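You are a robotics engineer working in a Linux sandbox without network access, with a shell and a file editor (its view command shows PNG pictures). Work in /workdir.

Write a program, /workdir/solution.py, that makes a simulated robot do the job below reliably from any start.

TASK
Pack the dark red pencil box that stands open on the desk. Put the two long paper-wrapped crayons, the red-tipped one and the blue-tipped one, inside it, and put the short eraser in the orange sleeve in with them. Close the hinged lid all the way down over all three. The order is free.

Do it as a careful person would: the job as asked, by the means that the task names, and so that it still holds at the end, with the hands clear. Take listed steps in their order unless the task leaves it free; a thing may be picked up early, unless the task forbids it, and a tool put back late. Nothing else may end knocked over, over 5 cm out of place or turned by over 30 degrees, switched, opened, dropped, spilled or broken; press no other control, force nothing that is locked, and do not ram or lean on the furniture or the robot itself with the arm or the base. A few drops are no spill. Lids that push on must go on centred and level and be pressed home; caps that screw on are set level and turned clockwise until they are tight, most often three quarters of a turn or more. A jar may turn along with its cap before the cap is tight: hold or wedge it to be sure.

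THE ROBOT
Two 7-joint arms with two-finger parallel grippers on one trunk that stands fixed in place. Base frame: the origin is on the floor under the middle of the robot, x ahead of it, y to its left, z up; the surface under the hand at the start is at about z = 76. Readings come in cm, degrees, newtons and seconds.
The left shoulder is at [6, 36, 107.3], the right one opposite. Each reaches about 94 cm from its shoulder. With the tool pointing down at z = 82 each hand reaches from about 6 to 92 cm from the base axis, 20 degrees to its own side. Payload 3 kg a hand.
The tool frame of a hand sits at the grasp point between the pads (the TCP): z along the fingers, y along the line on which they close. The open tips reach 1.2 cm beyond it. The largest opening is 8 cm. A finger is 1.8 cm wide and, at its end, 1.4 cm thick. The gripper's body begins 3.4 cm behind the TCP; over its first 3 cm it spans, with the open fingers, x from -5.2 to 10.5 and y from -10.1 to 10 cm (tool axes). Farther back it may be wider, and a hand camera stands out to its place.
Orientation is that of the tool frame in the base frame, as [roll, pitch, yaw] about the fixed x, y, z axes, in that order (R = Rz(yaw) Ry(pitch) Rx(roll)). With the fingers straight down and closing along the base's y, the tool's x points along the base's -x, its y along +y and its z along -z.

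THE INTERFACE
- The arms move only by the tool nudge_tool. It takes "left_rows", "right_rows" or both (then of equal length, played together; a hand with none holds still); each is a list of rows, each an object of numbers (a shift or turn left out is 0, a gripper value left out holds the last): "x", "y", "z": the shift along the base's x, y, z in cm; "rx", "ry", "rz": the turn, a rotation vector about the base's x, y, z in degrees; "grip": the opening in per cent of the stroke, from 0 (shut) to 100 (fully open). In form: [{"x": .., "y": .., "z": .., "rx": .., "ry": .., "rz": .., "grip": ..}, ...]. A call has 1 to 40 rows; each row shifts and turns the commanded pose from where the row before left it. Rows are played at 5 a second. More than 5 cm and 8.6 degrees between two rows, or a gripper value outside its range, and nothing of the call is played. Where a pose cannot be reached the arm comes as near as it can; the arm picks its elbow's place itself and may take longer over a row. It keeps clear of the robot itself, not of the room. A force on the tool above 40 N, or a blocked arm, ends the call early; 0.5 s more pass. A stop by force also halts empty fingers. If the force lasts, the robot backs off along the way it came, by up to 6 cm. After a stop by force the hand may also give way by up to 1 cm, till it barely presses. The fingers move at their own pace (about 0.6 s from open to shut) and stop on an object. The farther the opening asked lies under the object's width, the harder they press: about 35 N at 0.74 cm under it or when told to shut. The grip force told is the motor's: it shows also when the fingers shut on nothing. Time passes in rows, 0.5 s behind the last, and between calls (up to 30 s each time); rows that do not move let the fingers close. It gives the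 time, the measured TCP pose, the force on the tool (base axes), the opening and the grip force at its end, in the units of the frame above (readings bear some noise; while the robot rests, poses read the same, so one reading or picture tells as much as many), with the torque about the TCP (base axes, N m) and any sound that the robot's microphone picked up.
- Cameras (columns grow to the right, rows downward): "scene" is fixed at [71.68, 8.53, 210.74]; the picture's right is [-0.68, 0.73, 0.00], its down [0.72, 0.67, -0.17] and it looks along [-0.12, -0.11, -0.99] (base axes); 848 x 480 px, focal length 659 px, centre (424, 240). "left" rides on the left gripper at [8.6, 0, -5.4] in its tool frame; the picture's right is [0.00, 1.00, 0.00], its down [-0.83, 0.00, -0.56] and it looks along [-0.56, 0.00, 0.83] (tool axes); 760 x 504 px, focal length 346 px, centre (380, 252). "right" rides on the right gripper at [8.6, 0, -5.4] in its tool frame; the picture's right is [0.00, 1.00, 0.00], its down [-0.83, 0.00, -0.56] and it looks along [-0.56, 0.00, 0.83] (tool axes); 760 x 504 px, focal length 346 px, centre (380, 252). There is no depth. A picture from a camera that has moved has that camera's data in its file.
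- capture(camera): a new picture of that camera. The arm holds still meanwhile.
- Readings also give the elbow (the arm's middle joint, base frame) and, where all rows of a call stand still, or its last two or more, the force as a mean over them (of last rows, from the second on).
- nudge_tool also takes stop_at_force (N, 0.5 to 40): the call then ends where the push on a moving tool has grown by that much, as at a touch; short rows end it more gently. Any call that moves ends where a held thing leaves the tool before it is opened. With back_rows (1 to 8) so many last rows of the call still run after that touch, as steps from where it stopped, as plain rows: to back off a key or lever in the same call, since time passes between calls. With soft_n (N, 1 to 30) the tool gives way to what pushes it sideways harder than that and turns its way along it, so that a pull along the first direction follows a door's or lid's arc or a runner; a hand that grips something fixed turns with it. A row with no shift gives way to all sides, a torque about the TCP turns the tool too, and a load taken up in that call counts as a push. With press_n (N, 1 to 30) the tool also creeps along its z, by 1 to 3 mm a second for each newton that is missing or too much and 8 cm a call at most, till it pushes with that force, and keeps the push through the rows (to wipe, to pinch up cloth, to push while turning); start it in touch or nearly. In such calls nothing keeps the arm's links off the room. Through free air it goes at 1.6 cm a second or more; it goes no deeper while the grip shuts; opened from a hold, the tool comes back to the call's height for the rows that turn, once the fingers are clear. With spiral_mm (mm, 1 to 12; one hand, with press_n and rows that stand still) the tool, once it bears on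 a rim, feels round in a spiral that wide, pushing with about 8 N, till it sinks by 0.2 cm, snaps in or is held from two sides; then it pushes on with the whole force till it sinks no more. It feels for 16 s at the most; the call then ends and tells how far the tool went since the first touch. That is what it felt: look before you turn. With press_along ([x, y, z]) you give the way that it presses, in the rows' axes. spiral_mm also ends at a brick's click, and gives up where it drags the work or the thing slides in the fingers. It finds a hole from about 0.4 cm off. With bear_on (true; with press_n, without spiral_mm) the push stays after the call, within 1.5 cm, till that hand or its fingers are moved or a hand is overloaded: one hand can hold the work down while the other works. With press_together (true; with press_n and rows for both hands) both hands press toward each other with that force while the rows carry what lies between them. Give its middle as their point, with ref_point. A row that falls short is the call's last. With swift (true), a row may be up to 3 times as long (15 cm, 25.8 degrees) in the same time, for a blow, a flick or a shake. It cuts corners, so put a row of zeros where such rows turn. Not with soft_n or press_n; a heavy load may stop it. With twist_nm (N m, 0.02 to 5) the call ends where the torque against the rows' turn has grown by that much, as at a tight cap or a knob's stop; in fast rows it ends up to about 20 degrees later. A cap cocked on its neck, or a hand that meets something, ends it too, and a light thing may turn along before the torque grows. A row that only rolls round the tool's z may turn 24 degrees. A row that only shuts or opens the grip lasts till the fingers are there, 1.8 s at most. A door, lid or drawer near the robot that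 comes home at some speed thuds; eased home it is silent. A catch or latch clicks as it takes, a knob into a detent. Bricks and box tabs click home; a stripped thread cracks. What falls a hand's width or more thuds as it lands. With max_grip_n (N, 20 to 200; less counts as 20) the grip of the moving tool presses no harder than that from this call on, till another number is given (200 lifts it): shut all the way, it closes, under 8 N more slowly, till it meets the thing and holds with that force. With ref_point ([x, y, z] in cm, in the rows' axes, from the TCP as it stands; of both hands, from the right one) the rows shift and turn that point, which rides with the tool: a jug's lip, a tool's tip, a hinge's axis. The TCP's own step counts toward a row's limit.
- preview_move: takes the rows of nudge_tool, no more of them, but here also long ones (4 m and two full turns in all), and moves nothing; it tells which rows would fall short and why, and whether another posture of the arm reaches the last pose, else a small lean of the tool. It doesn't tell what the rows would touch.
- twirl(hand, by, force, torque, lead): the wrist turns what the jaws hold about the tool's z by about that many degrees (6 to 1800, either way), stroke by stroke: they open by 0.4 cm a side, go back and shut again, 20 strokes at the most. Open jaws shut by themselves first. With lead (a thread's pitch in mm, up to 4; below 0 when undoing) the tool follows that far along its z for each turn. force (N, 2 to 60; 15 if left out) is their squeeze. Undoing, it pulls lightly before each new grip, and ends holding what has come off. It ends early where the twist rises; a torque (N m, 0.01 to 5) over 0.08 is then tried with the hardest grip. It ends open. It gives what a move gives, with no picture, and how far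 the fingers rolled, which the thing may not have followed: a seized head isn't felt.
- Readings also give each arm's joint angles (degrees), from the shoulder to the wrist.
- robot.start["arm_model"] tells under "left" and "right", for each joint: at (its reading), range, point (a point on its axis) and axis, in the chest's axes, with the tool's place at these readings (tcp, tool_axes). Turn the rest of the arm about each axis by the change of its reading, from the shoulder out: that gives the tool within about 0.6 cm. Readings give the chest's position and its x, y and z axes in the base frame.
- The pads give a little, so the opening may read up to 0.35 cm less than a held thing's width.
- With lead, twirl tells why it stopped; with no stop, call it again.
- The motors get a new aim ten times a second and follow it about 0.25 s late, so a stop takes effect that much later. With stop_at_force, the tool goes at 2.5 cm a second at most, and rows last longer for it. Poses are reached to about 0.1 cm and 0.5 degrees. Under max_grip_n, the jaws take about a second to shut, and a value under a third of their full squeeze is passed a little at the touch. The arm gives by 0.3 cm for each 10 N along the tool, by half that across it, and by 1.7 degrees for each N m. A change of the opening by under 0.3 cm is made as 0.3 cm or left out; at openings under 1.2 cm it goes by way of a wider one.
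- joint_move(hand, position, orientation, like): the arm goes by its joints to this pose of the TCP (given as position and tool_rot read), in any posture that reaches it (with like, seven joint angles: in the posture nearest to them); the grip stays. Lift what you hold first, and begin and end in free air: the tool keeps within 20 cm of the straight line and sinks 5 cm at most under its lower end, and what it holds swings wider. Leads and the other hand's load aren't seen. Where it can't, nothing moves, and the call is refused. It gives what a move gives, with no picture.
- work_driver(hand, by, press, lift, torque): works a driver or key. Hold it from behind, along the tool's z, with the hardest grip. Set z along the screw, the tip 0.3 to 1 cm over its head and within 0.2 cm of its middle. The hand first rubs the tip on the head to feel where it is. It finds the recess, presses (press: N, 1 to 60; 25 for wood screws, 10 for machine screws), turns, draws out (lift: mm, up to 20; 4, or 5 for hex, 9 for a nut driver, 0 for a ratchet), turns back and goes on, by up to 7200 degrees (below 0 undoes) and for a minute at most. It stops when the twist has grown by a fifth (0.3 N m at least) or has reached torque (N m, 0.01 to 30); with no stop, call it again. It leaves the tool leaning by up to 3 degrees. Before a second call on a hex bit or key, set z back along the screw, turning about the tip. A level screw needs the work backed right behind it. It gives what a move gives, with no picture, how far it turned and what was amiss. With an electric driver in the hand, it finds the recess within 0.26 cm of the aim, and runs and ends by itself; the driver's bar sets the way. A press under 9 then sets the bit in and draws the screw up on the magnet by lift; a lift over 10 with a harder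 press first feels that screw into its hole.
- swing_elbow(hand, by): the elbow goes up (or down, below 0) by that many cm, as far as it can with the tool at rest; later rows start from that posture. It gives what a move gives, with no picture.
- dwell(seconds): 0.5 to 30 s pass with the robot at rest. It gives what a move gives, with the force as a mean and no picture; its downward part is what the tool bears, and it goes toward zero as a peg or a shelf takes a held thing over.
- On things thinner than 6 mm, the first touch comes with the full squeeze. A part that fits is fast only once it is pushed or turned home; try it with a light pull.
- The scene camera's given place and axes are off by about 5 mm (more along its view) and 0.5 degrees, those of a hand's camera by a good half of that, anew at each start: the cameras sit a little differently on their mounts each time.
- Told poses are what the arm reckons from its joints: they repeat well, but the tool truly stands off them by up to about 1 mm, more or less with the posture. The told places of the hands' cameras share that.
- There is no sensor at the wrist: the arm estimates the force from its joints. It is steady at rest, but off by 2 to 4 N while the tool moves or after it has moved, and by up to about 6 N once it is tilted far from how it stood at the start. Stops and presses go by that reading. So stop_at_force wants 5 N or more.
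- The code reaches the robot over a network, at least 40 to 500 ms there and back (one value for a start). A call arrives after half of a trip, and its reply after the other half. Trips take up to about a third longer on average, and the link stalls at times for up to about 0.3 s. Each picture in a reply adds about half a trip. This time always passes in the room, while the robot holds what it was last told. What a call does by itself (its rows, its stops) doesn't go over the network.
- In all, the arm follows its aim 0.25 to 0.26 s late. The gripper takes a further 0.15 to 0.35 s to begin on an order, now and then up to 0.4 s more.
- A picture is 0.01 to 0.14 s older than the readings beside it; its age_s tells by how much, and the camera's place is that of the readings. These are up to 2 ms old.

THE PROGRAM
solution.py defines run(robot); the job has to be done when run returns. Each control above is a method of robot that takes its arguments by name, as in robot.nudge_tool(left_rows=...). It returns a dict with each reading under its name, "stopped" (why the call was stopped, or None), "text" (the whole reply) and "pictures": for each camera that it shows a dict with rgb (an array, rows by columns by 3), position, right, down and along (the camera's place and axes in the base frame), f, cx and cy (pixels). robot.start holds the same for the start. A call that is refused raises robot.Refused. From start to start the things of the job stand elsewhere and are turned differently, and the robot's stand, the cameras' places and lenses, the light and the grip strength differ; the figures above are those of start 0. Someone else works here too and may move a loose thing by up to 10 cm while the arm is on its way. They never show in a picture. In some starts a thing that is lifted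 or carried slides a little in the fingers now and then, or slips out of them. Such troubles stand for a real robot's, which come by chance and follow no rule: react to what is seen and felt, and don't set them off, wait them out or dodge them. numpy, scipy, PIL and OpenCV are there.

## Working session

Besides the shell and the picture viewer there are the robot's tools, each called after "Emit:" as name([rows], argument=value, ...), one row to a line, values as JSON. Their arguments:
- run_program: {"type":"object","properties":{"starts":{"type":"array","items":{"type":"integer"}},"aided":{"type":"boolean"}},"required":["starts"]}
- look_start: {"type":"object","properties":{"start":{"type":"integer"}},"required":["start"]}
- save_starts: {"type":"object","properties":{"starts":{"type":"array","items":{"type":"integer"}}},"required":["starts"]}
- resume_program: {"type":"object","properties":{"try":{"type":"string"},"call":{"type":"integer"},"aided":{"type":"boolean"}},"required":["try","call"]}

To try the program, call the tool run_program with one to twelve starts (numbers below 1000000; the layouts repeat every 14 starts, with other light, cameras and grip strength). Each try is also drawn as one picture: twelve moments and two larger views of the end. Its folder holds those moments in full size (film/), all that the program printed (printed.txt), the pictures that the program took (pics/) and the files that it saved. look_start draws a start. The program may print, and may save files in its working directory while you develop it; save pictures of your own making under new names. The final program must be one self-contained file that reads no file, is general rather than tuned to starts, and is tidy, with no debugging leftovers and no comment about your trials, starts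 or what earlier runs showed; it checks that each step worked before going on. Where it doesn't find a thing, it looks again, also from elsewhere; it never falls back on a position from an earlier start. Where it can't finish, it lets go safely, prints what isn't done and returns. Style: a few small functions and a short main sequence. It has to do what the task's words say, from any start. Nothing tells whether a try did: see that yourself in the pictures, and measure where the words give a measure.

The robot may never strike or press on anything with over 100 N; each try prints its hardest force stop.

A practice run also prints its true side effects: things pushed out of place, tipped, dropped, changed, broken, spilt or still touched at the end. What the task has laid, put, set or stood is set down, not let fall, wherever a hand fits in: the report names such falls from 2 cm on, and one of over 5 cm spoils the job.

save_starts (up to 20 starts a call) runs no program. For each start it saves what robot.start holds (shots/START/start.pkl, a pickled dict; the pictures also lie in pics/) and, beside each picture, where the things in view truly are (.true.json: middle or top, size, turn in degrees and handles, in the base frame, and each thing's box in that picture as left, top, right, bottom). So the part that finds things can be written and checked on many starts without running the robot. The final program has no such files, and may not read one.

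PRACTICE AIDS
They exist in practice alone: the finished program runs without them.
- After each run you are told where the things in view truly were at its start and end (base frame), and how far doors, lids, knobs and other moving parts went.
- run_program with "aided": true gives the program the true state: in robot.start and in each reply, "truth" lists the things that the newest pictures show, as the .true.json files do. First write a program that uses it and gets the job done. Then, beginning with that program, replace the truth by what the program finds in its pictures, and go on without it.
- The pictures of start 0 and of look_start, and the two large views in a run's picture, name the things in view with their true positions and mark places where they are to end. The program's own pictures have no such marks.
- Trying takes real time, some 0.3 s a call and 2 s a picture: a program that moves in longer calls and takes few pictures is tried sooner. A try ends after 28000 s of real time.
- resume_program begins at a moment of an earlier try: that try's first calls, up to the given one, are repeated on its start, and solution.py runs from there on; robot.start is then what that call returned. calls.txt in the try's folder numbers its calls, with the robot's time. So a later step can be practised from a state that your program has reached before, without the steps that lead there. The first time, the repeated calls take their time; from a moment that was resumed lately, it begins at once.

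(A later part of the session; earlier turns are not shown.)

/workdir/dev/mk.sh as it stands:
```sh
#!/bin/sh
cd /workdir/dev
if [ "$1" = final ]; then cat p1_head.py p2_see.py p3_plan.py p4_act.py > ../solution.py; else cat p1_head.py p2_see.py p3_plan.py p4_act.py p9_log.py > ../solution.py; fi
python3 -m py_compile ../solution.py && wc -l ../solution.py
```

```bash
cd /workdir; awk '$2>180 && $2<235' runs/021_start123456/calls.txt | head -50; dev/mk.sh
```

```text
93 180.7 s nudge_tool
94 180.7 s capture
95 183.0 s nudge_tool
96 186.2 s nudge_tool
97 187.9 s nudge_tool
98 188.0 s capture
99 188.1 s capture
100 189.7 s nudge_tool
101 189.8 s capture
102 189.9 s capture
103 193.4 s nudge_tool
104 193.5 s capture
105 193.6 s capture
106 197.6 s nudge_tool
107 197.7 s capture
108 201.1 s nudge_tool
109 207.0 s nudge_tool
110 207.1 s capture
111 207.2 s capture
112 209.6 s nudge_tool
113 209.6 s capture
114 209.8 s capture
115 212.1 s nudge_tool
116 212.2 s capture
117 212.3 s capture
118 218.1 s nudge_tool
119 218.2 s capture
120 218.3 s capture
121 220.7 s nudge_tool
122 220.7 s capture
123 220.8 s capture
124 222.4 s nudge_tool
125 222.5 s capture
126 222.6 s capture
127 226.1 s nudge_tool
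128 226.2 s capture
129 226.3 s capture
130 231.4 s nudge_tool
131 231.4 s capture
1126 ../solution.py
```

Emit:
resume_program(try="021_start123456", call=108, aided=true)

```text
start 123456: the program ran to its end; ended at 544 s after 175 calls; force stops 0; side effects: none; picture: runs/022_start123456/film.png
truly, at the start (base frame, cm): crayon middle [49.8, 33.3, 76.4], turned -73.0 degrees; pencil box middle [60.4, 0.4, 77.7], turned -105.0 degrees; crayon middle [49.9, 5.6, 76.4], turned -87.0 degrees; eraser middle [62.6, -36.9, 76.6], turned -138.0 degrees; pencil box lid middle [67.9, -1.6, 84.7], turned to 100.0 degrees (shut 0.0, open 100.0); hole press lever middle [76.6, -41.0, 89.5], turned to -0.0 degrees (shut 0.0, open 30.0); chipboard scrap middle [74.0, -20.1, 76.1], turned -65.0 degrees; ink pad middle [79.0, 33.0, 76.8], turned -90.0 degrees; chipboard scrap middle [80.1, 23.9, 76.1], turned -105.0 degrees; chipboard scrap middle [73.2, -32.9, 76.1], turned -20.0 degrees
truly, at the end (base frame, cm): pencil box middle [60.5, 0.3, 77.7], turned -105.0 degrees; pencil box lid middle [60.5, 0.3, 80.6], turned to -0.0 degrees (shut 0.0, open 100.0); hole press lever middle [76.6, -41.0, 89.5], turned to -0.0 degrees (shut 0.0, open 30.0); hole press pin middle [81.5, -41.0, 83.0], slid to -0.0 (shut 0.0, open 2.2); rubber stamp middle [75.0, 44.0, 77.4], turned -90.0 degrees; wooden plaque middle [76.5, 56.0, 76.6], turned -87.0 degrees; embosser bed middle [82.5, -62.8, 79.8], slid to 0.0 (shut 0.0, open 12.0); rubber stamp middle [80.5, 44.0, 77.4], turned -85.0 degrees; embosser roller middle [82.5, -69.0, 82.0], turned to -0.0 degrees (shut 0.0, open 360.0); hole press middle [80.3, -41.0, 81.0], turned -90.0 degrees;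 sanding block middle [76.0, 70.0, 77.5], turned 0.0 degrees; chipboard scrap middle [73.2, -32.9, 76.1], turned -20.0 degrees; ink pad middle [79.0, 33.0, 76.8], turned -90.0 degrees; embossing press middle [82.5, -69.0, 81.1], turned -90.0 degrees; paint dauber middle [88.5, 56.0, 80.1], turned -90.0 degrees; left desk drawer middle [63.1, 55.0, 65.3], slid to 0.0 (shut 0.0, open 32.0)
truly, parts that move: pencil box lid turns from 0 (shut) to 100 (open) degrees: 100 at the start, -0 to 100 on the way, -0 at the end; hole press lever turns from 0 (shut) to 30 (open) degrees: -0 at the start, -0 to -0 on the way, -0 at the end; hole press pin slides from 0 (shut) to 22 (open) mm: -0 at the start, -0 to -0 on the way, -0 at the end; embosser bed slides from 0 (shut) to 120 (open) mm: 0 at the start, 0 to 0 on the way, 0 at the end; embosser roller turns from 0 (shut) to 360 (open) degrees: -0 at the start, -0 to -0 on the way, -0 at the end; embosser crank turns from 0 (shut) to 720 (open) degrees: 0 at the start, 0 to 0 on the way, 0 at the end; middle desk drawer slides from 0 (shut) to 320 (open) mm: 0 at the start, 0 to 0 on the way, 0 at the end; left desk drawer slides from 0 (shut) to 320 (open) mm: 0 at the start, 0 to 0 on the way, 0 at the end
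Setback: the right hand finds no place for the blue crayon
Done: both crayons and the eraser are in the box, and its lid is shut.
```

```bash
cd /workdir; grep -v "picture" runs/022_start123456/log.txt | cut -c1-190 | head -90
```

```text
== survey pics 0-14 box(60.4,0.4,-105,lid 100) era(62.9,-37.0,-138) red(60.7,6.0,124) blu(51.7,-7.2,-76) packed ['red'] edge 44.0 12.2s
== pick blu(51.7,-7.2,-76)
   choose_grasp right hold(w0.8,22,3.9) [52.7, -11.0, 77.6, 104.5, 22.0] 2.60 1.9s
250.3 r [54.76, -18.93, 98.03, 104.39, 22.1] F[0.1, 0.2, 0.7] g2.58   
255.8 r [53.92, -15.51, 88.71, 104.39, 22.1] F[-0.9, 0.3, 0.2] g2.58 {'stop_at_force': 8}  
   refind blu(51.9,-7.4,-76) 0.2s
260.1 r [53.1, -12.47, 81.24, 104.91, 22.1] F[-1.2, -0.7, 1.1] g2.58 {'stop_at_force': 8}  
   refind blu(51.8,-7.1,-75) 0.3s
262.1 r [52.86, -11.58, 78.95, 104.52, 22.1] F[-0.8, 0.4, 0.7] g2.58 {'stop_at_force': 8}  
   refind blu(51.8,-7.0,-75) 0.3s
266.5 r [52.74, -10.97, 77.48, 104.45, 21.6] F[0.2, -0.2, 0.4] g2.58 {'stop_at_force': 6} STOP stopped in row 17 (right hand): the force on the tool changed by as mu 
267.2 r [52.68, -10.98, 77.59, 104.56, 21.6] F[1.0, 0.0, 0.1] g2.58   
269.8 r [52.69, -10.98, 77.6, 104.46, 21.6] F[1.1, 0.2, 0.1] g0.62 {'max_grip_n': 25}  
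== carry right hold(w0.8,22,3.9)
!! choose_place Setback('the right hand finds no place for the blue crayon')
!! carry Setback('the right hand finds no place for the blue crayon')
== carry right hold(w0.8,22,3.9)
   choose_place [47.1, -15.0, 77.6, 0.0, 22.0] [53.5, -14.2, 86.0, 104.5, 21.6] [47.1, -15.0, 86.0, 0.0, 22.0] 0.3s
271.8 r [53.49, -14.25, 86.0, 104.46, 21.5] F[-0.8, 1.1, -0.5] g0.6   
275.4 r [47.01, -15.0, 86.01, -0.05, 22.3] F[0.4, 0.3, -0.5] g0.62   
== set_down right hold(w0.8,22,3.9)
279.4 r [47.07, -15.0, 79.26, 0.15, 22.0] F[0.2, 1.7, 0.4] g0.62 {'stop_at_force': 6}  
282.3 r [47.05, -14.98, 77.61, 0.17, 21.9] F[-0.7, 1.1, 1.9] g0.62 {'stop_at_force': 6}  
283.9 r [47.05, -14.99, 77.47, -0.33, 21.9] F[0.1, 0.6, 1.0] g1.72 {'max_grip_n': 25}  
285.5 r [47.12, -14.98, 81.65, 0.13, 22.0] F[0.0, 1.0, -0.3] g1.72   
287.5 r [47.14, -15.02, 97.97, 0.2, 21.9] F[1.1, 1.2, -0.4] g1.72   
291.0 r [59.95, -51.86, 110.05, -0.3, -20.0] F[0.7, -0.9, -1.0] g8.0   
== survey pics 18-24 box(60.4,0.4,-105,lid 100) era(62.4,-36.8,-138) red(60.8,5.5,125) blu(50.6,-15.3,179) packed ['red'] edge 44.0 5.1s
== pick blu(50.6,-15.3,179)
   choose_grasp right hold(w0.8,12,1.4) [49.2, -15.3, 77.5, -1.2, 12.0] 2.60 6.7s
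320.4 r [44.77, -15.15, 97.98, -1.74, 12.4] F[-1.1, 0.3, -1.2] g2.62   
324.8 r [46.76, -15.16, 89.19, -0.94, 11.6] F[-0.2, 1.3, 1.8] g2.62 {'stop_at_force': 8}  
   refind blu(50.8,-15.4,178) 0.2s
328.9 r [48.41, -15.32, 81.28, -1.02, 12.2] F[-0.1, -0.2, 0.7] g2.62 {'stop_at_force': 8}  
   refind blu(50.9,-15.4,178) 0.1s
330.7 r [48.78, -15.29, 78.96, -1.02, 12.2] F[-1.5, 0.7, 0.3] g2.62 {'stop_at_force': 8}  
   refind blu(51.0,-15.4,179) 0.1s
334.9 r [49.25, -15.28, 77.42, -1.02, 12.0] F[-0.2, 0.8, 1.4] g2.62 {'stop_at_force': 6} STOP stopped in row 17 (right hand): the force on the tool changed by as mu 
335.7 r [49.22, -15.27, 77.5, -1.04, 11.6] F[-0.4, 0.6, -0.3] g2.62   
338.2 r [49.23, -15.28, 77.5, -1.04, 11.6] F[-0.1, 0.4, -0.3] g0.68 {'max_grip_n': 25}  
== carry right hold(w0.8,12,1.4)
   choose_place [58.0, -4.6, 77.8, 25.3, 12.0] [49.2, -15.3, 86.0, -1.0, 11.6] [58.0, -4.6, 86.0, 25.3, 12.0] 0.2s
339.7 r [49.21, -15.31, 86.06, -1.04, 11.6] F[0.2, 0.5, -0.2] g0.68   
342.0 r [58.05, -4.7, 85.97, 25.0, 12.1] F[-2.1, 0.0, -1.0] g0.68   
342.7 r [58.02, -4.57, 85.88, 25.0, 12.1] F[-1.5, 0.9, -0.6] g0.68 {'stop_at_force': 8}  
   find_box box(60.3,0.3,-105,lid 100) 0.1s
345.1 r [58.01, -4.55, 82.23, 25.5, 12.1] F[-1.7, -0.1, 1.4] g0.68 {'stop_at_force': 8}  
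   find_box box(60.4,0.4,-106,lid 100) 0.1s
== set_down right hold(w0.8,12,1.4)
347.3 r [58.04, -4.68, 79.42, 25.5, 12.1] F[-0.8, 0.0, 0.8] g0.68 {'stop_at_force': 6}  
350.1 r [58.07, -4.54, 77.84, 25.12, 11.7] F[-1.4, 0.7, 0.5] g0.68 {'stop_at_force': 6}  
351.9 r [58.06, -4.55, 77.84, 25.12, 11.7] F[-1.3, 0.7, 0.7] g1.66 {'max_grip_n': 25}  
353.2 r [57.95, -4.58, 81.82, 25.12, 11.7] F[-0.3, 1.2, -0.3] g1.66   
355.2 r [58.07, -4.57, 97.89, 25.1, 12.2] F[-0.9, 0.9, -1.0] g1.66   
359.2 r [59.99, -51.95, 109.97, 0.33, -19.6] F[-0.3, -1.0, -1.3] g8.0   
== survey pics 30-36 box(60.3,0.4,-105,lid 100) era(62.4,-36.7,-140) blu(59.4,-4.2,-155) red(60.5,6.3,124) packed ['blu', 'red'] edge 44.0 5.4s
== pick era(62.4,-36.7,-140)
   choose_grasp right hold(w2.2,0,0.5) [62.1, -37.0, 77.3, 40.1, 0.0] 4.00 6.6s
388.3 r [62.11, -37.06, 97.99, 40.3, -0.1] F[-0.6, 0.6, 1.7] g4.0   
392.5 r [62.09, -37.11, 89.36, 39.6, -0.1] F[-1.5, -0.6, 0.2] g4.0 {'stop_at_force': 8}  
   refind era(62.6,-37.0,-137) 0.1s
396.7 r [62.05, -37.02, 81.38, 40.2, -0.2] F[-0.5, 1.2, -0.1] g4.0 {'stop_at_force': 8}  
   refind None 0.1s
398.8 r [62.14, -37.09, 78.75, 40.2, 0.2] F[-0.2, 0.5, 0.0] g4.0 {'stop_at_force': 8}  
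   refind None 0.1s
403.0 r [62.16, -37.14, 77.23, 40.2, -0.2] F[-0.6, -0.6, -0.1] g4.0 {'stop_at_force': 6} STOP stopped in row 17 (right hand): the force on the tool changed by as mu 
403.8 r [62.14, -37.03, 77.33, 40.2, -0.2] F[-0.7, -1.0, 0.4] g4.0   
406.3 r [62.14, -37.05, 77.32, 40.2, -0.2] F[-0.5, -0.8, 0.4] g2.12 {'max_grip_n': 25}  
== carry right hold(w2.2,0,0.5)
   choose_place [59.0, 0.2, 77.6, -15.2, 0.0] [62.1, -37.0, 94.0, 40.2, -0.2] [59.0, 0.2, 94.0, -15.2, 0.0] 0.2s
408.4 r [62.15, -37.09, 94.13, 40.2, -0.2] F[-1.3, -1.1, -1.1] g2.12   
411.5 r [59.03, 0.31, 93.94, -15.4, -0.0] F[-1.4, 1.5, 0.2] g2.12   
415.6 r [59.03, 0.03, 85.55, -15.4, 0.1] F[-0.9, 0.2, 0.3] g2.12 {'stop_at_force': 8}  
   find_box box(60.4,0.4,-105,lid 100) 0.1s
417.9 r [59.06, 0.31, 82.11, -15.4, 0.3] F[-1.3, -0.5, 0.5] g2.12 {'stop_at_force': 8}  
   find_box box(60.5,0.5,-104,lid 100) 0.1s
== set_down right hold(w2.2,0,0.5)
420.0 r [59.0, 0.22, 79.36, -15.0, -0.1] F[-0.9, 2.3, 0.4] g2.12 {'stop_at_force': 6}  
423.0 r [58.99, 0.25, 77.71, -15.0, -0.1] F[-0.2, -0.3, 0.3] g2.12 {'stop_at_force': 6}  
424.8 r [58.98, 0.25, 77.6, -15.5, -0.1] F[-1.3, -0.8, 0.7] g3.12 {'max_grip_n': 25}  
426.3 r [59.07, 0.17, 81.63, -15.1, -0.1] F[-0.7, 1.3, -1.9] g3.12   
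428.3 r [59.09, 0.25, 98.05, -15.1, -0.1] F[-0.8, 0.0, -0.6] g3.12   
432.4 r [59.97, -51.88, 109.9, -0.4, -20.0] F[-1.4, -0.7, -0.4] g8.0   
== survey pics 42-48 box(60.4,0.4,-105,lid 100) blu(59.5,-4.1,-155) red(60.5,6.2,124) era(59.6,-0.0,162) packed ['blu', 'era', 'red'] edge 44.0 5.1s
== half_shut
   choose_hold_and_stroke left [58.4, 11.0, 80.5, -89.7, 20.0] right [69.3, -9.2, 87.9, -14.7, 0.0] 1.5s
457.7 l [60.09, 51.94, 110.03, -89.73, 20.1] F[-0.1, -1.1, -0.7] g8.0 r [60.09, -51.9, 110.02, -14.7, -0.2] F[-0.2, 0.9, 0.2] g8.0   
460.6 l [58.37, 10.95, 98.01, -89.57, 19.9] F[-1.0, -1.8, 0.5] g8.0   
   find_box box(60.4,0.5,-104,lid 100) 0.1s
467.8 l [58.43, 11.08, 82.02, -90.2, 19.9] F[0.4, -1.5, -0.3] g0.0 {'stop_at_force': 8}  
```

```bash
cd /workdir; dev/mk.sh final; cp solution.py dev/final_c.py
```

```text
1057 ../solution.py
```

Emit:
run_program(starts=[280,281,282,283,284,285,286])

```text
start 280: the program ran to its end; ended at 416 s after 179 calls; force stops 0; side effects: none; picture: runs/023_start280/film.png
truly, at the start (base frame, cm): crayon middle [54.8, 11.3, 76.4], turned -139.0 degrees; pencil box middle [61.6, -5.4, 77.7], turned 166.0 degrees; crayon middle [61.9, 25.7, 76.4], turned 172.0 degrees; eraser middle [55.5, -32.8, 76.6], turned -11.0 degrees; pencil box lid middle [59.8, -13.0, 84.7], turned to 100.0 degrees (shut 0.0, open 100.0); hole press lever middle [81.6, -41.0, 89.5], turned to -0.0 degrees (shut 0.0, open 30.0); ink pad middle [84.0, 33.0, 76.8], turned -90.0 degrees
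truly, at the end (base frame, cm): pencil box middle [61.9, -5.6, 77.7], turned 167.0 degrees; pencil box lid middle [61.9, -5.6, 80.6], turned to -0.0 degrees (shut 0.0, open 100.0); hole press lever middle [81.6, -41.0, 89.5], turned to -0.0 degrees (shut 0.0, open 30.0); embosser crank middle [79.3, -69.0, 87.2], turned to 0.0 degrees (shut 0.0, open 720.0); rubber stamp middle [80.0, 44.0, 77.4], turned -90.0 degrees; hole press pin middle [86.5, -41.0, 83.0], slid to -0.0 (shut 0.0, open 2.2); wooden plaque middle [81.5, 56.0, 76.6], turned -87.0 degrees; rubber stamp middle [85.5, 44.0, 77.4], turned -85.0 degrees; embosser bed middle [87.5, -62.8, 79.8], slid to 0.0 (shut 0.0, open 12.0); sanding block middle [81.0, 70.0, 77.5], turned 0.0 degrees; embosser roller middle [87.5, -69.0, 82.0], turned to -0.0 degrees (shut 0.0, open 360.0); hole press middle [85.3, -41.0, 81.0], turned -90.0 degrees; chipboard scrap middle [78.2, -32.9, 76.1], turned -20.0 degrees; ink pad middle [84.0, 33.0, 76.8], turned -90.0 degrees
truly, parts that move: pencil box lid turns from 0 (shut) to 100 (open) degrees: 100 at the start, -0 to 100 on the way, -0 at the end; hole press lever turns from 0 (shut) to 30 (open) degrees: -0 at the start, -0 to -0 on the way, -0 at the end; embosser crank turns from 0 (shut) to 720 (open) degrees: 0 at the start, 0 to 0 on the way, 0 at the end; hole press pin slides from 0 (shut) to 22 (open) mm: -0 at the start, -0 to -0 on the way, -0 at the end; embosser bed slides from 0 (shut) to 120 (open) mm: 0 at the start, 0 to 0 on the way, 0 at the end; embosser roller turns from 0 (shut) to 360 (open) degrees: -0 at the start, -0 to -0 on the way, -0 at the end; middle desk drawer slides from 0 (shut) to 320 (open) mm: 0 at the start, 0 to 0 on the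 way, 0 at the end; left desk drawer slides from 0 (shut) to 320 (open) mm: 0 at the start, 0 to 0 on the way, 0 at the end
Done: both crayons and the eraser are in the box, and its lid is shut.

start 281: the program ran to its end; ended at 380 s after 179 calls; force stops 0; side effects: none; picture: runs/023_start281/film.png
truly, at the start (base frame, cm): crayon middle [59.8, 29.5, 76.4], turned 29.0 degrees; pencil box middle [50.0, -1.0, 77.7], turned 7.0 degrees; crayon middle [47.6, 20.0, 76.4], turned -178.0 degrees; eraser middle [43.2, -15.1, 76.6], turned 85.0 degrees; pencil box lid middle [49.1, 6.7, 84.7], turned to 100.0 degrees (shut 0.0, open 100.0); hole press lever middle [71.6, -36.0, 89.5], turned to -0.0 degrees (shut 0.0, open 30.0); chipboard scrap middle [69.0, -15.1, 76.1], turned -65.0 degrees; chipboard scrap middle [68.2, -28.0, 76.1], turned -20.0 degrees; hole press pin middle [76.5, -36.0, 83.0], slid to -0.0 (shut 0.0, open 2.2); self-adhesive rose middle [77.0, -23.0, 76.6], turned -16.0 degrees; self-adhesive rose middle [79.0, -18.5, 76.6], turned -53.0 degrees; waxed backing card middle [78.0, -20.8, 76.0], turned -98.0 degrees; ink pad middle [74.0, 38.0, 76.8], turned -90.0 degrees; chipboard scrap middle [75.1, 28.9, 76.1], turned -105.0 degrees; hole press middle [75.2, -36.0, 81.0], turned -90.0 degrees; sequin pot lid middle [84.3, 0.1, 77.8], turned -90.0 degrees
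truly, at the end (base frame, cm): pencil box lid middle [50.0, -0.9, 80.6], turned to -0.0 degrees (shut 0.0, open 100.0); embosser crank middle [69.3, -64.0, 87.2], turned to 0.0 degrees (shut 0.0, open 720.0); hole press lever middle [71.6, -36.0, 89.5], turned to -0.0 degrees (shut 0.0, open 30.0); rubber stamp middle [70.0, 49.0, 77.4], turned -90.0 degrees; embosser roller middle [77.5, -64.0, 82.0], turned to -0.0 degrees (shut 0.0, open 360.0); embosser bed middle [77.5, -57.8, 79.8], slid to 0.0 (shut 0.0, open 12.0); hole press pin middle [76.5, -36.0, 83.0], slid to -0.0 (shut 0.0, open 2.2); rubber stamp middle [75.5, 49.0, 77.4], turned -85.0 degrees; wooden plaque middle [71.5, 61.0, 76.6], turned -87.0 degrees; embossing press middle [77.5, -64.0, 81.1], turned -90.0 degrees; ink pad middle [74.0, 38.0, 76.8], turned -90.0 degrees; hole press middle [75.2, -36.0, 81.0], turned -90.0 degrees; paint dauber middle [83.5, 61.0, 80.1], turned -90.0 degrees; sanding block middle [71.0, 75.0, 77.5], turned 0.0 degrees; chipboard scrap middle [68.2, -28.0, 76.1], turned -20.0 degrees; paint palette middle [86.0, 52.0, 76.5], turned -90.0 degrees
truly, parts that move: pencil box lid turns from 0 (shut) to 100 (open) degrees: 100 at the start, -0 to 100 on the way, -0 at the end; hole press lever turns from 0 (shut) to 30 (open) degrees: -0 at the start, -0 to -0 on the way, -0 at the end; hole press pin slides from 0 (shut) to 22 (open) mm: -0 at the start, -0 to -0 on the way, -0 at the end; embosser bed slides from 0 (shut) to 120 (open) mm: 0 at the start, 0 to 0 on the way, 0 at the end; embosser roller turns from 0 (shut) to 360 (open) degrees: -0 at the start, -0 to -0 on the way, -0 at the end; glue gun switch slides from 0 (shut) to 8 (open) mm: 0 at the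 start, 0 to 0 on the way, 0 at the end; embosser crank turns from 0 (shut) to 720 (open) degrees: 0 at the start, 0 to 0 on the way, 0 at the end; middle desk drawer slides from 0 (shut) to 320 (open) mm: 0 at the start, 0 to 0 on the way, 0 at the end
Done: both crayons and the eraser are in the box, and its lid is shut.

start 282: the program ran to its end; ended at 429 s after 179 calls; force stops 0; side effects: none; picture: runs/023_start282/film.png
truly, at the start (base frame, cm): crayon middle [59.8, 8.4, 76.4], turned 110.0 degrees; pencil box middle [69.6, -8.8, 77.7], turned 83.0 degrees; crayon middle [51.8, 33.8, 76.4], turned -108.0 degrees; eraser middle [57.8, -13.1, 76.6], turned 157.0 degrees; pencil box lid middle [61.9, -7.9, 84.7], turned to 100.0 degrees (shut 0.0, open 100.0); hole press lever middle [81.6, -36.0, 89.5], turned to -0.0 degrees (shut 0.0, open 30.0); chipboard scrap middle [78.2, -28.0, 76.1], turned -20.0 degrees; ink pad middle [84.0, 38.0, 76.8], turned -90.0 degrees; chipboard scrap middle [79.0, -15.1, 76.1], turned -65.0 degrees; chipboard scrap middle [85.1, 28.9, 76.1], turned -105.0 degrees; hole press pin middle [86.5, -36.0, 83.0], slid to -0.0 (shut 0.0, open 2.2)
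truly, at the end (base frame, cm): pencil box middle [69.9, -8.8, 77.7], turned 82.0 degrees; pencil box lid middle [69.9, -8.8, 80.6], turned to -0.0 degrees (shut 0.0, open 100.0); embosser crank middle [79.3, -64.0, 87.2], turned to 0.0 degrees (shut 0.0, open 720.0); hole press lever middle [81.6, -36.0, 89.5], turned to -0.0 degrees (shut 0.0, open 30.0); rubber stamp middle [80.0, 49.0, 77.4], turned -90.0 degrees; wooden plaque middle [81.5, 61.0, 76.6], turned -87.0 degrees; hole press pin middle [86.5, -36.0, 83.0], slid to -0.0 (shut 0.0, open 2.2); embosser roller middle [87.5, -64.0, 82.0], turned to -0.0 degrees (shut 0.0, open 360.0); embosser bed middle [87.5, -57.8, 79.8], slid to 0.0 (shut 0.0, open 12.0); rubber stamp middle [85.5, 49.0, 77.4], turned -85.0 degrees; ink pad middle [84.0, 38.0, 76.8], turned -90.0 degrees; embossing press middle [87.5, -64.0, 81.1], turned -90.0 degrees; hole press middle [85.2, -36.0, 81.0], turned -90.0 degrees
truly, parts that move: pencil box lid turns from 0 (shut) to 100 (open) degrees: 100 at the start, -0 to 100 on the way, -0 at the end; hole press lever turns from 0 (shut) to 30 (open) degrees: -0 at the start, -0 to -0 on the way, -0 at the end; hole press pin slides from 0 (shut) to 22 (open) mm: -0 at the start, -0 to -0 on the way, -0 at the end; embosser crank turns from 0 (shut) to 720 (open) degrees: 0 at the start, 0 to 0 on the way, 0 at the end; embosser bed slides from 0 (shut) to 120 (open) mm: 0 at the start, 0 to 0 on the way, 0 at the end; embosser roller turns from 0 (shut) to 360 (open) degrees: -0 at the start, -0 to -0 on the way, -0 at the end; middle desk drawer slides from 0 (shut) to 320 (open) mm: 0 at the start, 0 to 0 on the way, 0 at the end; left desk drawer slides from 0 (shut) to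 320 (open) mm: 0 at the start, 0 to 0 on the way, 0 at the end
Done: both crayons and the eraser are in the box, and its lid is shut.

start 283: the program ran to its end; ended at 357 s after 177 calls; force stops 0; side effects: none; picture: runs/023_start283/film.png
truly, at the start (base frame, cm): crayon middle [65.7, 36.7, 76.4], turned -118.0 degrees; pencil box middle [54.3, 1.2, 77.7], turned 165.0 degrees; crayon middle [64.8, 25.1, 76.4], turned -47.0 degrees; eraser middle [57.3, -11.8, 76.6], turned -81.0 degrees; pencil box lid middle [52.2, -6.3, 84.7], turned to 100.0 degrees (shut 0.0, open 100.0); chipboard scrap middle [74.0, -20.1, 76.1], turned -65.0 degrees; hole press lever middle [76.6, -41.0, 89.5], turned to -0.0 degrees (shut 0.0, open 30.0); chipboard scrap middle [73.2, -32.9, 76.1], turned -20.0 degrees; middle desk drawer middle [63.1, 0.0, 65.3], slid to 0.0 (shut 0.0, open 32.0); self-adhesive rose middle [82.0, -28.0, 76.6], turned -16.0 degrees; self-adhesive rose middle [84.0, -23.5, 76.6], turned -53.0 degrees; waxed backing card middle [83.0, -25.7, 76.0], turned -98.0 degrees
truly, at the end (base frame, cm): pencil box middle [54.4, 1.2, 77.7], turned 165.0 degrees; pencil box lid middle [54.4, 1.2, 80.6], turned to -0.0 degrees (shut 0.0, open 100.0); hole press lever middle [76.6, -41.0, 89.5], turned to -0.0 degrees (shut 0.0, open 30.0); embosser crank middle [74.3, -69.0, 87.2], turned to 0.0 degrees (shut 0.0, open 720.0); hole press pin middle [81.5, -41.0, 83.0], slid to -0.0 (shut 0.0, open 2.2); rubber stamp middle [75.0, 44.0, 77.4], turned -90.0 degrees; wooden plaque middle [76.5, 56.0, 76.6], turned -87.0 degrees; embosser bed middle [82.5, -62.8, 79.8], slid to 0.0 (shut 0.0, open 12.0); rubber stamp middle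 [80.5, 44.0, 77.4], turned -85.0 degrees; embosser roller middle [82.5, -69.0, 82.0], turned to -0.0 degrees (shut 0.0, open 360.0); hole press middle [80.3, -41.0, 81.0], turned -90.0 degrees; sanding block middle [76.0, 70.0, 77.5], turned 0.0 degrees; chipboard scrap middle [73.2, -32.9, 76.1], turned -20.0 degrees; embossing press middle [82.5, -69.0, 81.1], turned -90.0 degrees; ink pad middle [79.0, 33.0, 76.8], turned -90.0 degrees; paint dauber middle [88.5, 56.0, 80.1], turned -90.0 degrees
truly, parts that move: pencil box lid turns from 0 (shut) to 100 (open) degrees: 100 at the start, -0 to 100 on the way, -0 at the end; hole press lever turns from 0 (shut) to 30 (open) degrees: -0 at the start, -0 to -0 on the way, -0 at the end; middle desk drawer slides from 0 (shut) to 320 (open) mm: 0 at the start, 0 to 0 on the way, 0 at the end; hole press pin slides from 0 (shut) to 22 (open) mm: -0 at the start, -0 to -0 on the way, -0 at the end; embosser bed slides from 0 (shut) to 120 (open) mm: 0 at the start, 0 to 0 on the way, 0 at the end; embosser crank turns from 0 (shut) to 720 (open) degrees: 0 at the start, 0 to 0 on the way, 0 at the end; embosser roller turns from 0 (shut) to 360 (open) degrees: -0 at the start, -0 to -0 on the way, -0 at the end; roller yoke slides from 0 (shut) to 3 (open) mm: -0 at the start, -0 to -0 on the way, -0 at the end
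Done: both crayons and the eraser are in the box, and its lid is shut.

start 284: the program ran to its end; ended at 354 s after 180 calls; force stops 0; side effects: none; picture: runs/023_start284/film.png
truly, at the start (base frame, cm): crayon middle [49.8, 33.3, 76.4], turned -73.0 degrees; pencil box middle [60.4, 0.4, 77.7], turned -105.0 degrees; crayon middle [49.9, 5.6, 76.4], turned -87.0 degrees; eraser middle [62.6, -36.9, 76.6], turned -138.0 degrees; pencil box lid middle [67.9, -1.6, 84.7], turned to 100.0 degrees (shut 0.0, open 100.0); chipboard scrap middle [74.0, -20.1, 76.1], turned -65.0 degrees; hole press lever middle [76.6, -41.0, 89.5], turned to -0.0 degrees (shut 0.0, open 30.0); chipboard scrap middle [73.2, -33.0, 76.1], turned -20.0 degrees; self-adhesive rose middle [82.0, -28.0, 76.6], turned -16.0 degrees; self-adhesive rose middle [84.0, -23.5, 76.6], turned -53.0 degrees; waxed backing card middle [83.0, -25.8, 76.0], turned -98.0 degrees; ink pad middle [79.0, 33.0, 76.8], turned -90.0 degrees; rubber stamp middle [75.0, 44.0, 77.4], turned -90.0 degrees; hole press middle [80.2, -41.0, 81.0], turned -90.0 degrees; middle desk drawer middle [63.1, 0.0, 65.3], slid to 0.0 (shut 0.0, open 32.0)
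truly, at the end (base frame, cm): pencil box middle [60.3, 0.2, 77.7], turned -105.0 degrees; pencil box lid middle [60.3, 0.2, 80.6], turned to -0.0 degrees (shut 0.0, open 100.0); hole press lever middle [76.6, -41.0, 89.5], turned to -0.0 degrees (shut 0.0, open 30.0); embosser crank middle [74.3, -69.0, 87.2], turned to 0.0 degrees (shut 0.0, open 720.0); hole press pin middle [81.5, -41.0, 83.0], slid to -0.0 (shut 0.0, open 2.2); rubber stamp middle [75.0, 44.0, 77.4], turned -90.0 degrees; wooden plaque middle [76.5, 56.0, 76.6], turned -87.0 degrees; embosser bed middle [82.5, -62.8, 79.8], slid to 0.0 (shut 0.0, open 12.0); rubber stamp middle [80.5, 44.0, 77.4], turned -85.0 degrees; embosser roller middle [82.5, -69.0, 82.0], turned to -0.0 degrees (shut 0.0, open 360.0); hole press middle [80.2, -41.0, 81.0], turned -90.0 degrees; sanding block middle [76.0, 70.0, 77.5], turned 0.0 degrees; chipboard scrap middle [73.2, -33.0, 76.1], turned -20.0 degrees; embossing press middle [82.5, -69.0, 81.1], turned -90.0 degrees; ink pad middle [79.0, 33.0, 76.8], turned -90.0 degrees; paint dauber middle [88.5, 56.0, 80.1], turned -90.0 degrees
truly, parts that move: pencil box lid turns from 0 (shut) to 100 (open) degrees: 100 at the start, -0 to 100 on the way, -0 at the end; hole press lever turns from 0 (shut) to 30 (open) degrees: -0 at the start, -0 to -0 on the way, -0 at the end; middle desk drawer slides from 0 (shut) to 320 (open) mm: 0 at the start, 0 to 0 on the way, 0 at the end; embosser bed slides from 0 (shut) to 120 (open) mm: 0 at the start, 0 to 0 on the way, 0 at the end; embosser roller turns from 0 (shut) to 360 (open) degrees: -0 at the start, -0 to -0 on the way, -0 at the end; hole press pin slides from 0 (shut) to 22 (open) mm: -0 at the start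, -0 to -0 on the way, -0 at the end; embosser crank turns from 0 (shut) to 720 (open) degrees: 0 at the start, 0 to 0 on the way, 0 at the end; left desk drawer slides from 0 (shut) to 320 (open) mm: 0 at the start, 0 to 0 on the way, 0 at the end
Done: both crayons and the eraser are in the box, and its lid is shut.

start 285: the program ran to its end; ended at 413 s after 179 calls; force stops 0; side effects: none; picture: runs/023_start285/film.png
truly, at the start (base frame, cm): crayon middle [68.4, 34.2, 76.4], turned -78.0 degrees; pencil box middle [57.2, -3.1, 77.7], turned -40.0 degrees; crayon middle [59.9, 21.7, 76.4], turned -43.0 degrees; eraser middle [53.5, -27.6, 76.6], turned 155.0 degrees; pencil box lid middle [62.2, 2.9, 84.7], turned to 100.0 degrees (shut 0.0, open 100.0); rubber stamp middle [80.0, 39.0, 77.4], turned -90.0 degrees; ink pad middle [84.0, 28.0, 76.8], turned -90.0 degrees; rubber stamp middle [85.5, 39.0, 77.4], turned -85.0 degrees; chipboard scrap middle [79.0, -25.1, 76.1], turned -65.0 degrees
truly, at the end (base frame, cm): pencil box middle [57.3, -3.1, 77.7], turned -40.0 degrees; pencil box lid middle [57.3, -3.2, 80.6], turned to -0.0 degrees (shut 0.0, open 100.0); hole press lever middle [81.6, -46.0, 89.5], turned to -0.0 degrees (shut 0.0, open 30.0); embosser crank middle [79.3, -74.0, 87.2], turned to 0.0 degrees (shut 0.0, open 720.0); hole press pin middle [86.5, -46.0, 83.0], slid to -0.0 (shut 0.0, open 2.2); wooden plaque middle [81.5, 51.0, 76.6], turned -87.0 degrees; rubber stamp middle [80.0, 39.0, 77.4], turned -90.0 degrees; sanding block middle [81.0, 65.0, 77.5], turned 0.0 degrees; chipboard scrap middle [78.2, -37.9, 76.1], turned -20.0 degrees; hole press middle [85.3, -46.0, 81.0], turned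 -90.0 degrees; rubber stamp middle [85.5, 39.0, 77.4], turned -85.0 degrees; embosser bed middle [87.5, -67.8, 79.8], slid to 0.0 (shut 0.0, open 12.0); embosser roller middle [87.5, -74.0, 82.0], turned to -0.0 degrees (shut 0.0, open 360.0)
truly, parts that move: pencil box lid turns from 0 (shut) to 100 (open) degrees: 100 at the start, -0 to 100 on the way, -0 at the end; hole press lever turns from 0 (shut) to 30 (open) degrees: -0 at the start, -0 to -0 on the way, -0 at the end; hole press pin slides from 0 (shut) to 22 (open) mm: -0 at the start, -0 to -0 on the way, -0 at the end; embosser crank turns from 0 (shut) to 720 (open) degrees: 0 at the start, 0 to 0 on the way, 0 at the end; embosser bed slides from 0 (shut) to 120 (open) mm: 0 at the start, 0 to 0 on the way, 0 at the end; embosser roller turns from 0 (shut) to 360 (open) degrees: -0 at the start, -0 to -0 on the way, -0 at the end; middle desk drawer slides from 0 (shut) to 320 (open) mm: 0 at the start, 0 to 0 on the way, 0 at the end; left desk drawer slides from 0 (shut) to 320 (open) mm: 0 at the start, 0 to 0 on the way, 0 at the end
Done: both crayons and the eraser are in the box, and its lid is shut.

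start 286: the program ran to its end; ended at 420 s after 179 calls; force stops 0; side effects: none; picture: runs/023_start286/film.png
truly, at the start (base frame, cm): crayon middle [67.6, 34.2, 76.4], turned 89.0 degrees; pencil box middle [60.5, 1.0, 77.7], turned -150.0 degrees; crayon middle [51.9, 24.7, 76.4], turned 39.0 degrees; eraser middle [45.5, -16.5, 76.6], turned -102.0 degrees; pencil box lid middle [64.4, -5.8, 84.7], turned to 100.0 degrees (shut 0.0, open 100.0); chipboard scrap middle [74.0, -25.1, 76.1], turned -65.0 degrees; hole press lever middle [76.6, -46.0, 89.5], turned to -0.0 degrees (shut 0.0, open 30.0); chipboard scrap middle [73.2, -37.9, 76.1], turned -20.0 degrees; self-adhesive rose middle [84.0, -28.5, 76.6], turned -53.0 degrees; self-adhesive rose middle [82.0, -33.0, 76.6], turned -16.0 degrees; waxed backing card middle [83.0, -30.7, 76.0], turned -98.0 degrees; sequin pot lid middle [89.3, -9.8, 77.8], turned -90.0 degrees; pink craft mat middle [85.8, -5.0, 76.1], turned -103.0 degrees; hole press pin middle [81.5, -46.0, 83.0], slid to -0.0 (shut 0.0, open 2.2); steel ruler middle [92.2, -10.3, 76.3], turned -103.0 degrees; middle desk drawer middle [63.1, -5.0, 65.3], slid to 0.0 (shut 0.0, open 32.0)
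truly, at the end (base frame, cm): pencil box middle [60.7, 0.9, 77.7], turned -151.0 degrees; pencil box lid middle [60.6, 1.0, 80.6], turned to -0.0 degrees (shut 0.0, open 100.0); hole press lever middle [76.6, -46.0, 89.5], turned to -0.0 degrees (shut 0.0, open 30.0); embosser crank middle [74.3, -74.0, 87.2], turned to 0.0 degrees (shut 0.0, open 720.0); hole press pin middle [81.5, -46.0, 83.0], slid to -0.0 (shut 0.0, open 2.2); wooden plaque middle [76.5, 51.0, 76.6], turned -87.0 degrees; rubber stamp middle [75.0, 39.0, 77.4], turned -90.0 degrees; sanding block middle [76.0, 65.0, 77.5], turned 0.0 degrees; hole press middle [80.3, -46.0, 81.0], turned -90.0 degrees; chipboard scrap middle [73.2, -37.9, 76.1], turned -20.0 degrees; rubber stamp middle [80.5, 39.0, 77.4], turned -85.0 degrees; embosser bed middle [82.5, -67.8, 79.8], slid to 0.0 (shut 0.0, open 12.0); embosser roller middle [82.5, -74.0, 82.0], turned to -0.0 degrees (shut 0.0, open 360.0); paint dauber middle [88.5, 51.0, 80.1], turned -90.0 degrees; sponge middle [77.0, 76.0, 77.6]; self-adhesive rose middle [82.0, -33.0, 76.6], turned -16.0 degrees
truly, parts that move: pencil box lid turns from 0 (shut) to 100 (open) degrees: 100 at the start, -0 to 100 on the way, -0 at the end; hole press lever turns from 0 (shut) to 30 (open) degrees: -0 at the start, -0 to -0 on the way, -0 at the end; hole press pin slides from 0 (shut) to 22 (open) mm: -0 at the start, -0 to -0 on the way, -0 at the end; middle desk drawer slides from 0 (shut) to 320 (open) mm: 0 at the start, 0 to 0 on the way, 0 at the end; embosser bed slides from 0 (shut) to 120 (open) mm: 0 at the start, 0 to 0 on the way, 0 at the end; embosser roller turns from 0 (shut) to 360 (open) degrees: -0 at the start, -0 to -0 on the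 way, -0 at the end; embosser crank turns from 0 (shut) to 720 (open) degrees: 0 at the start, 0 to 0 on the way, 0 at the end; left desk drawer slides from 0 (shut) to 320 (open) mm: 0 at the start, 0 to 0 on the way, 0 at the end
Done: both crayons and the eraser are in the box, and its lid is shut.
```

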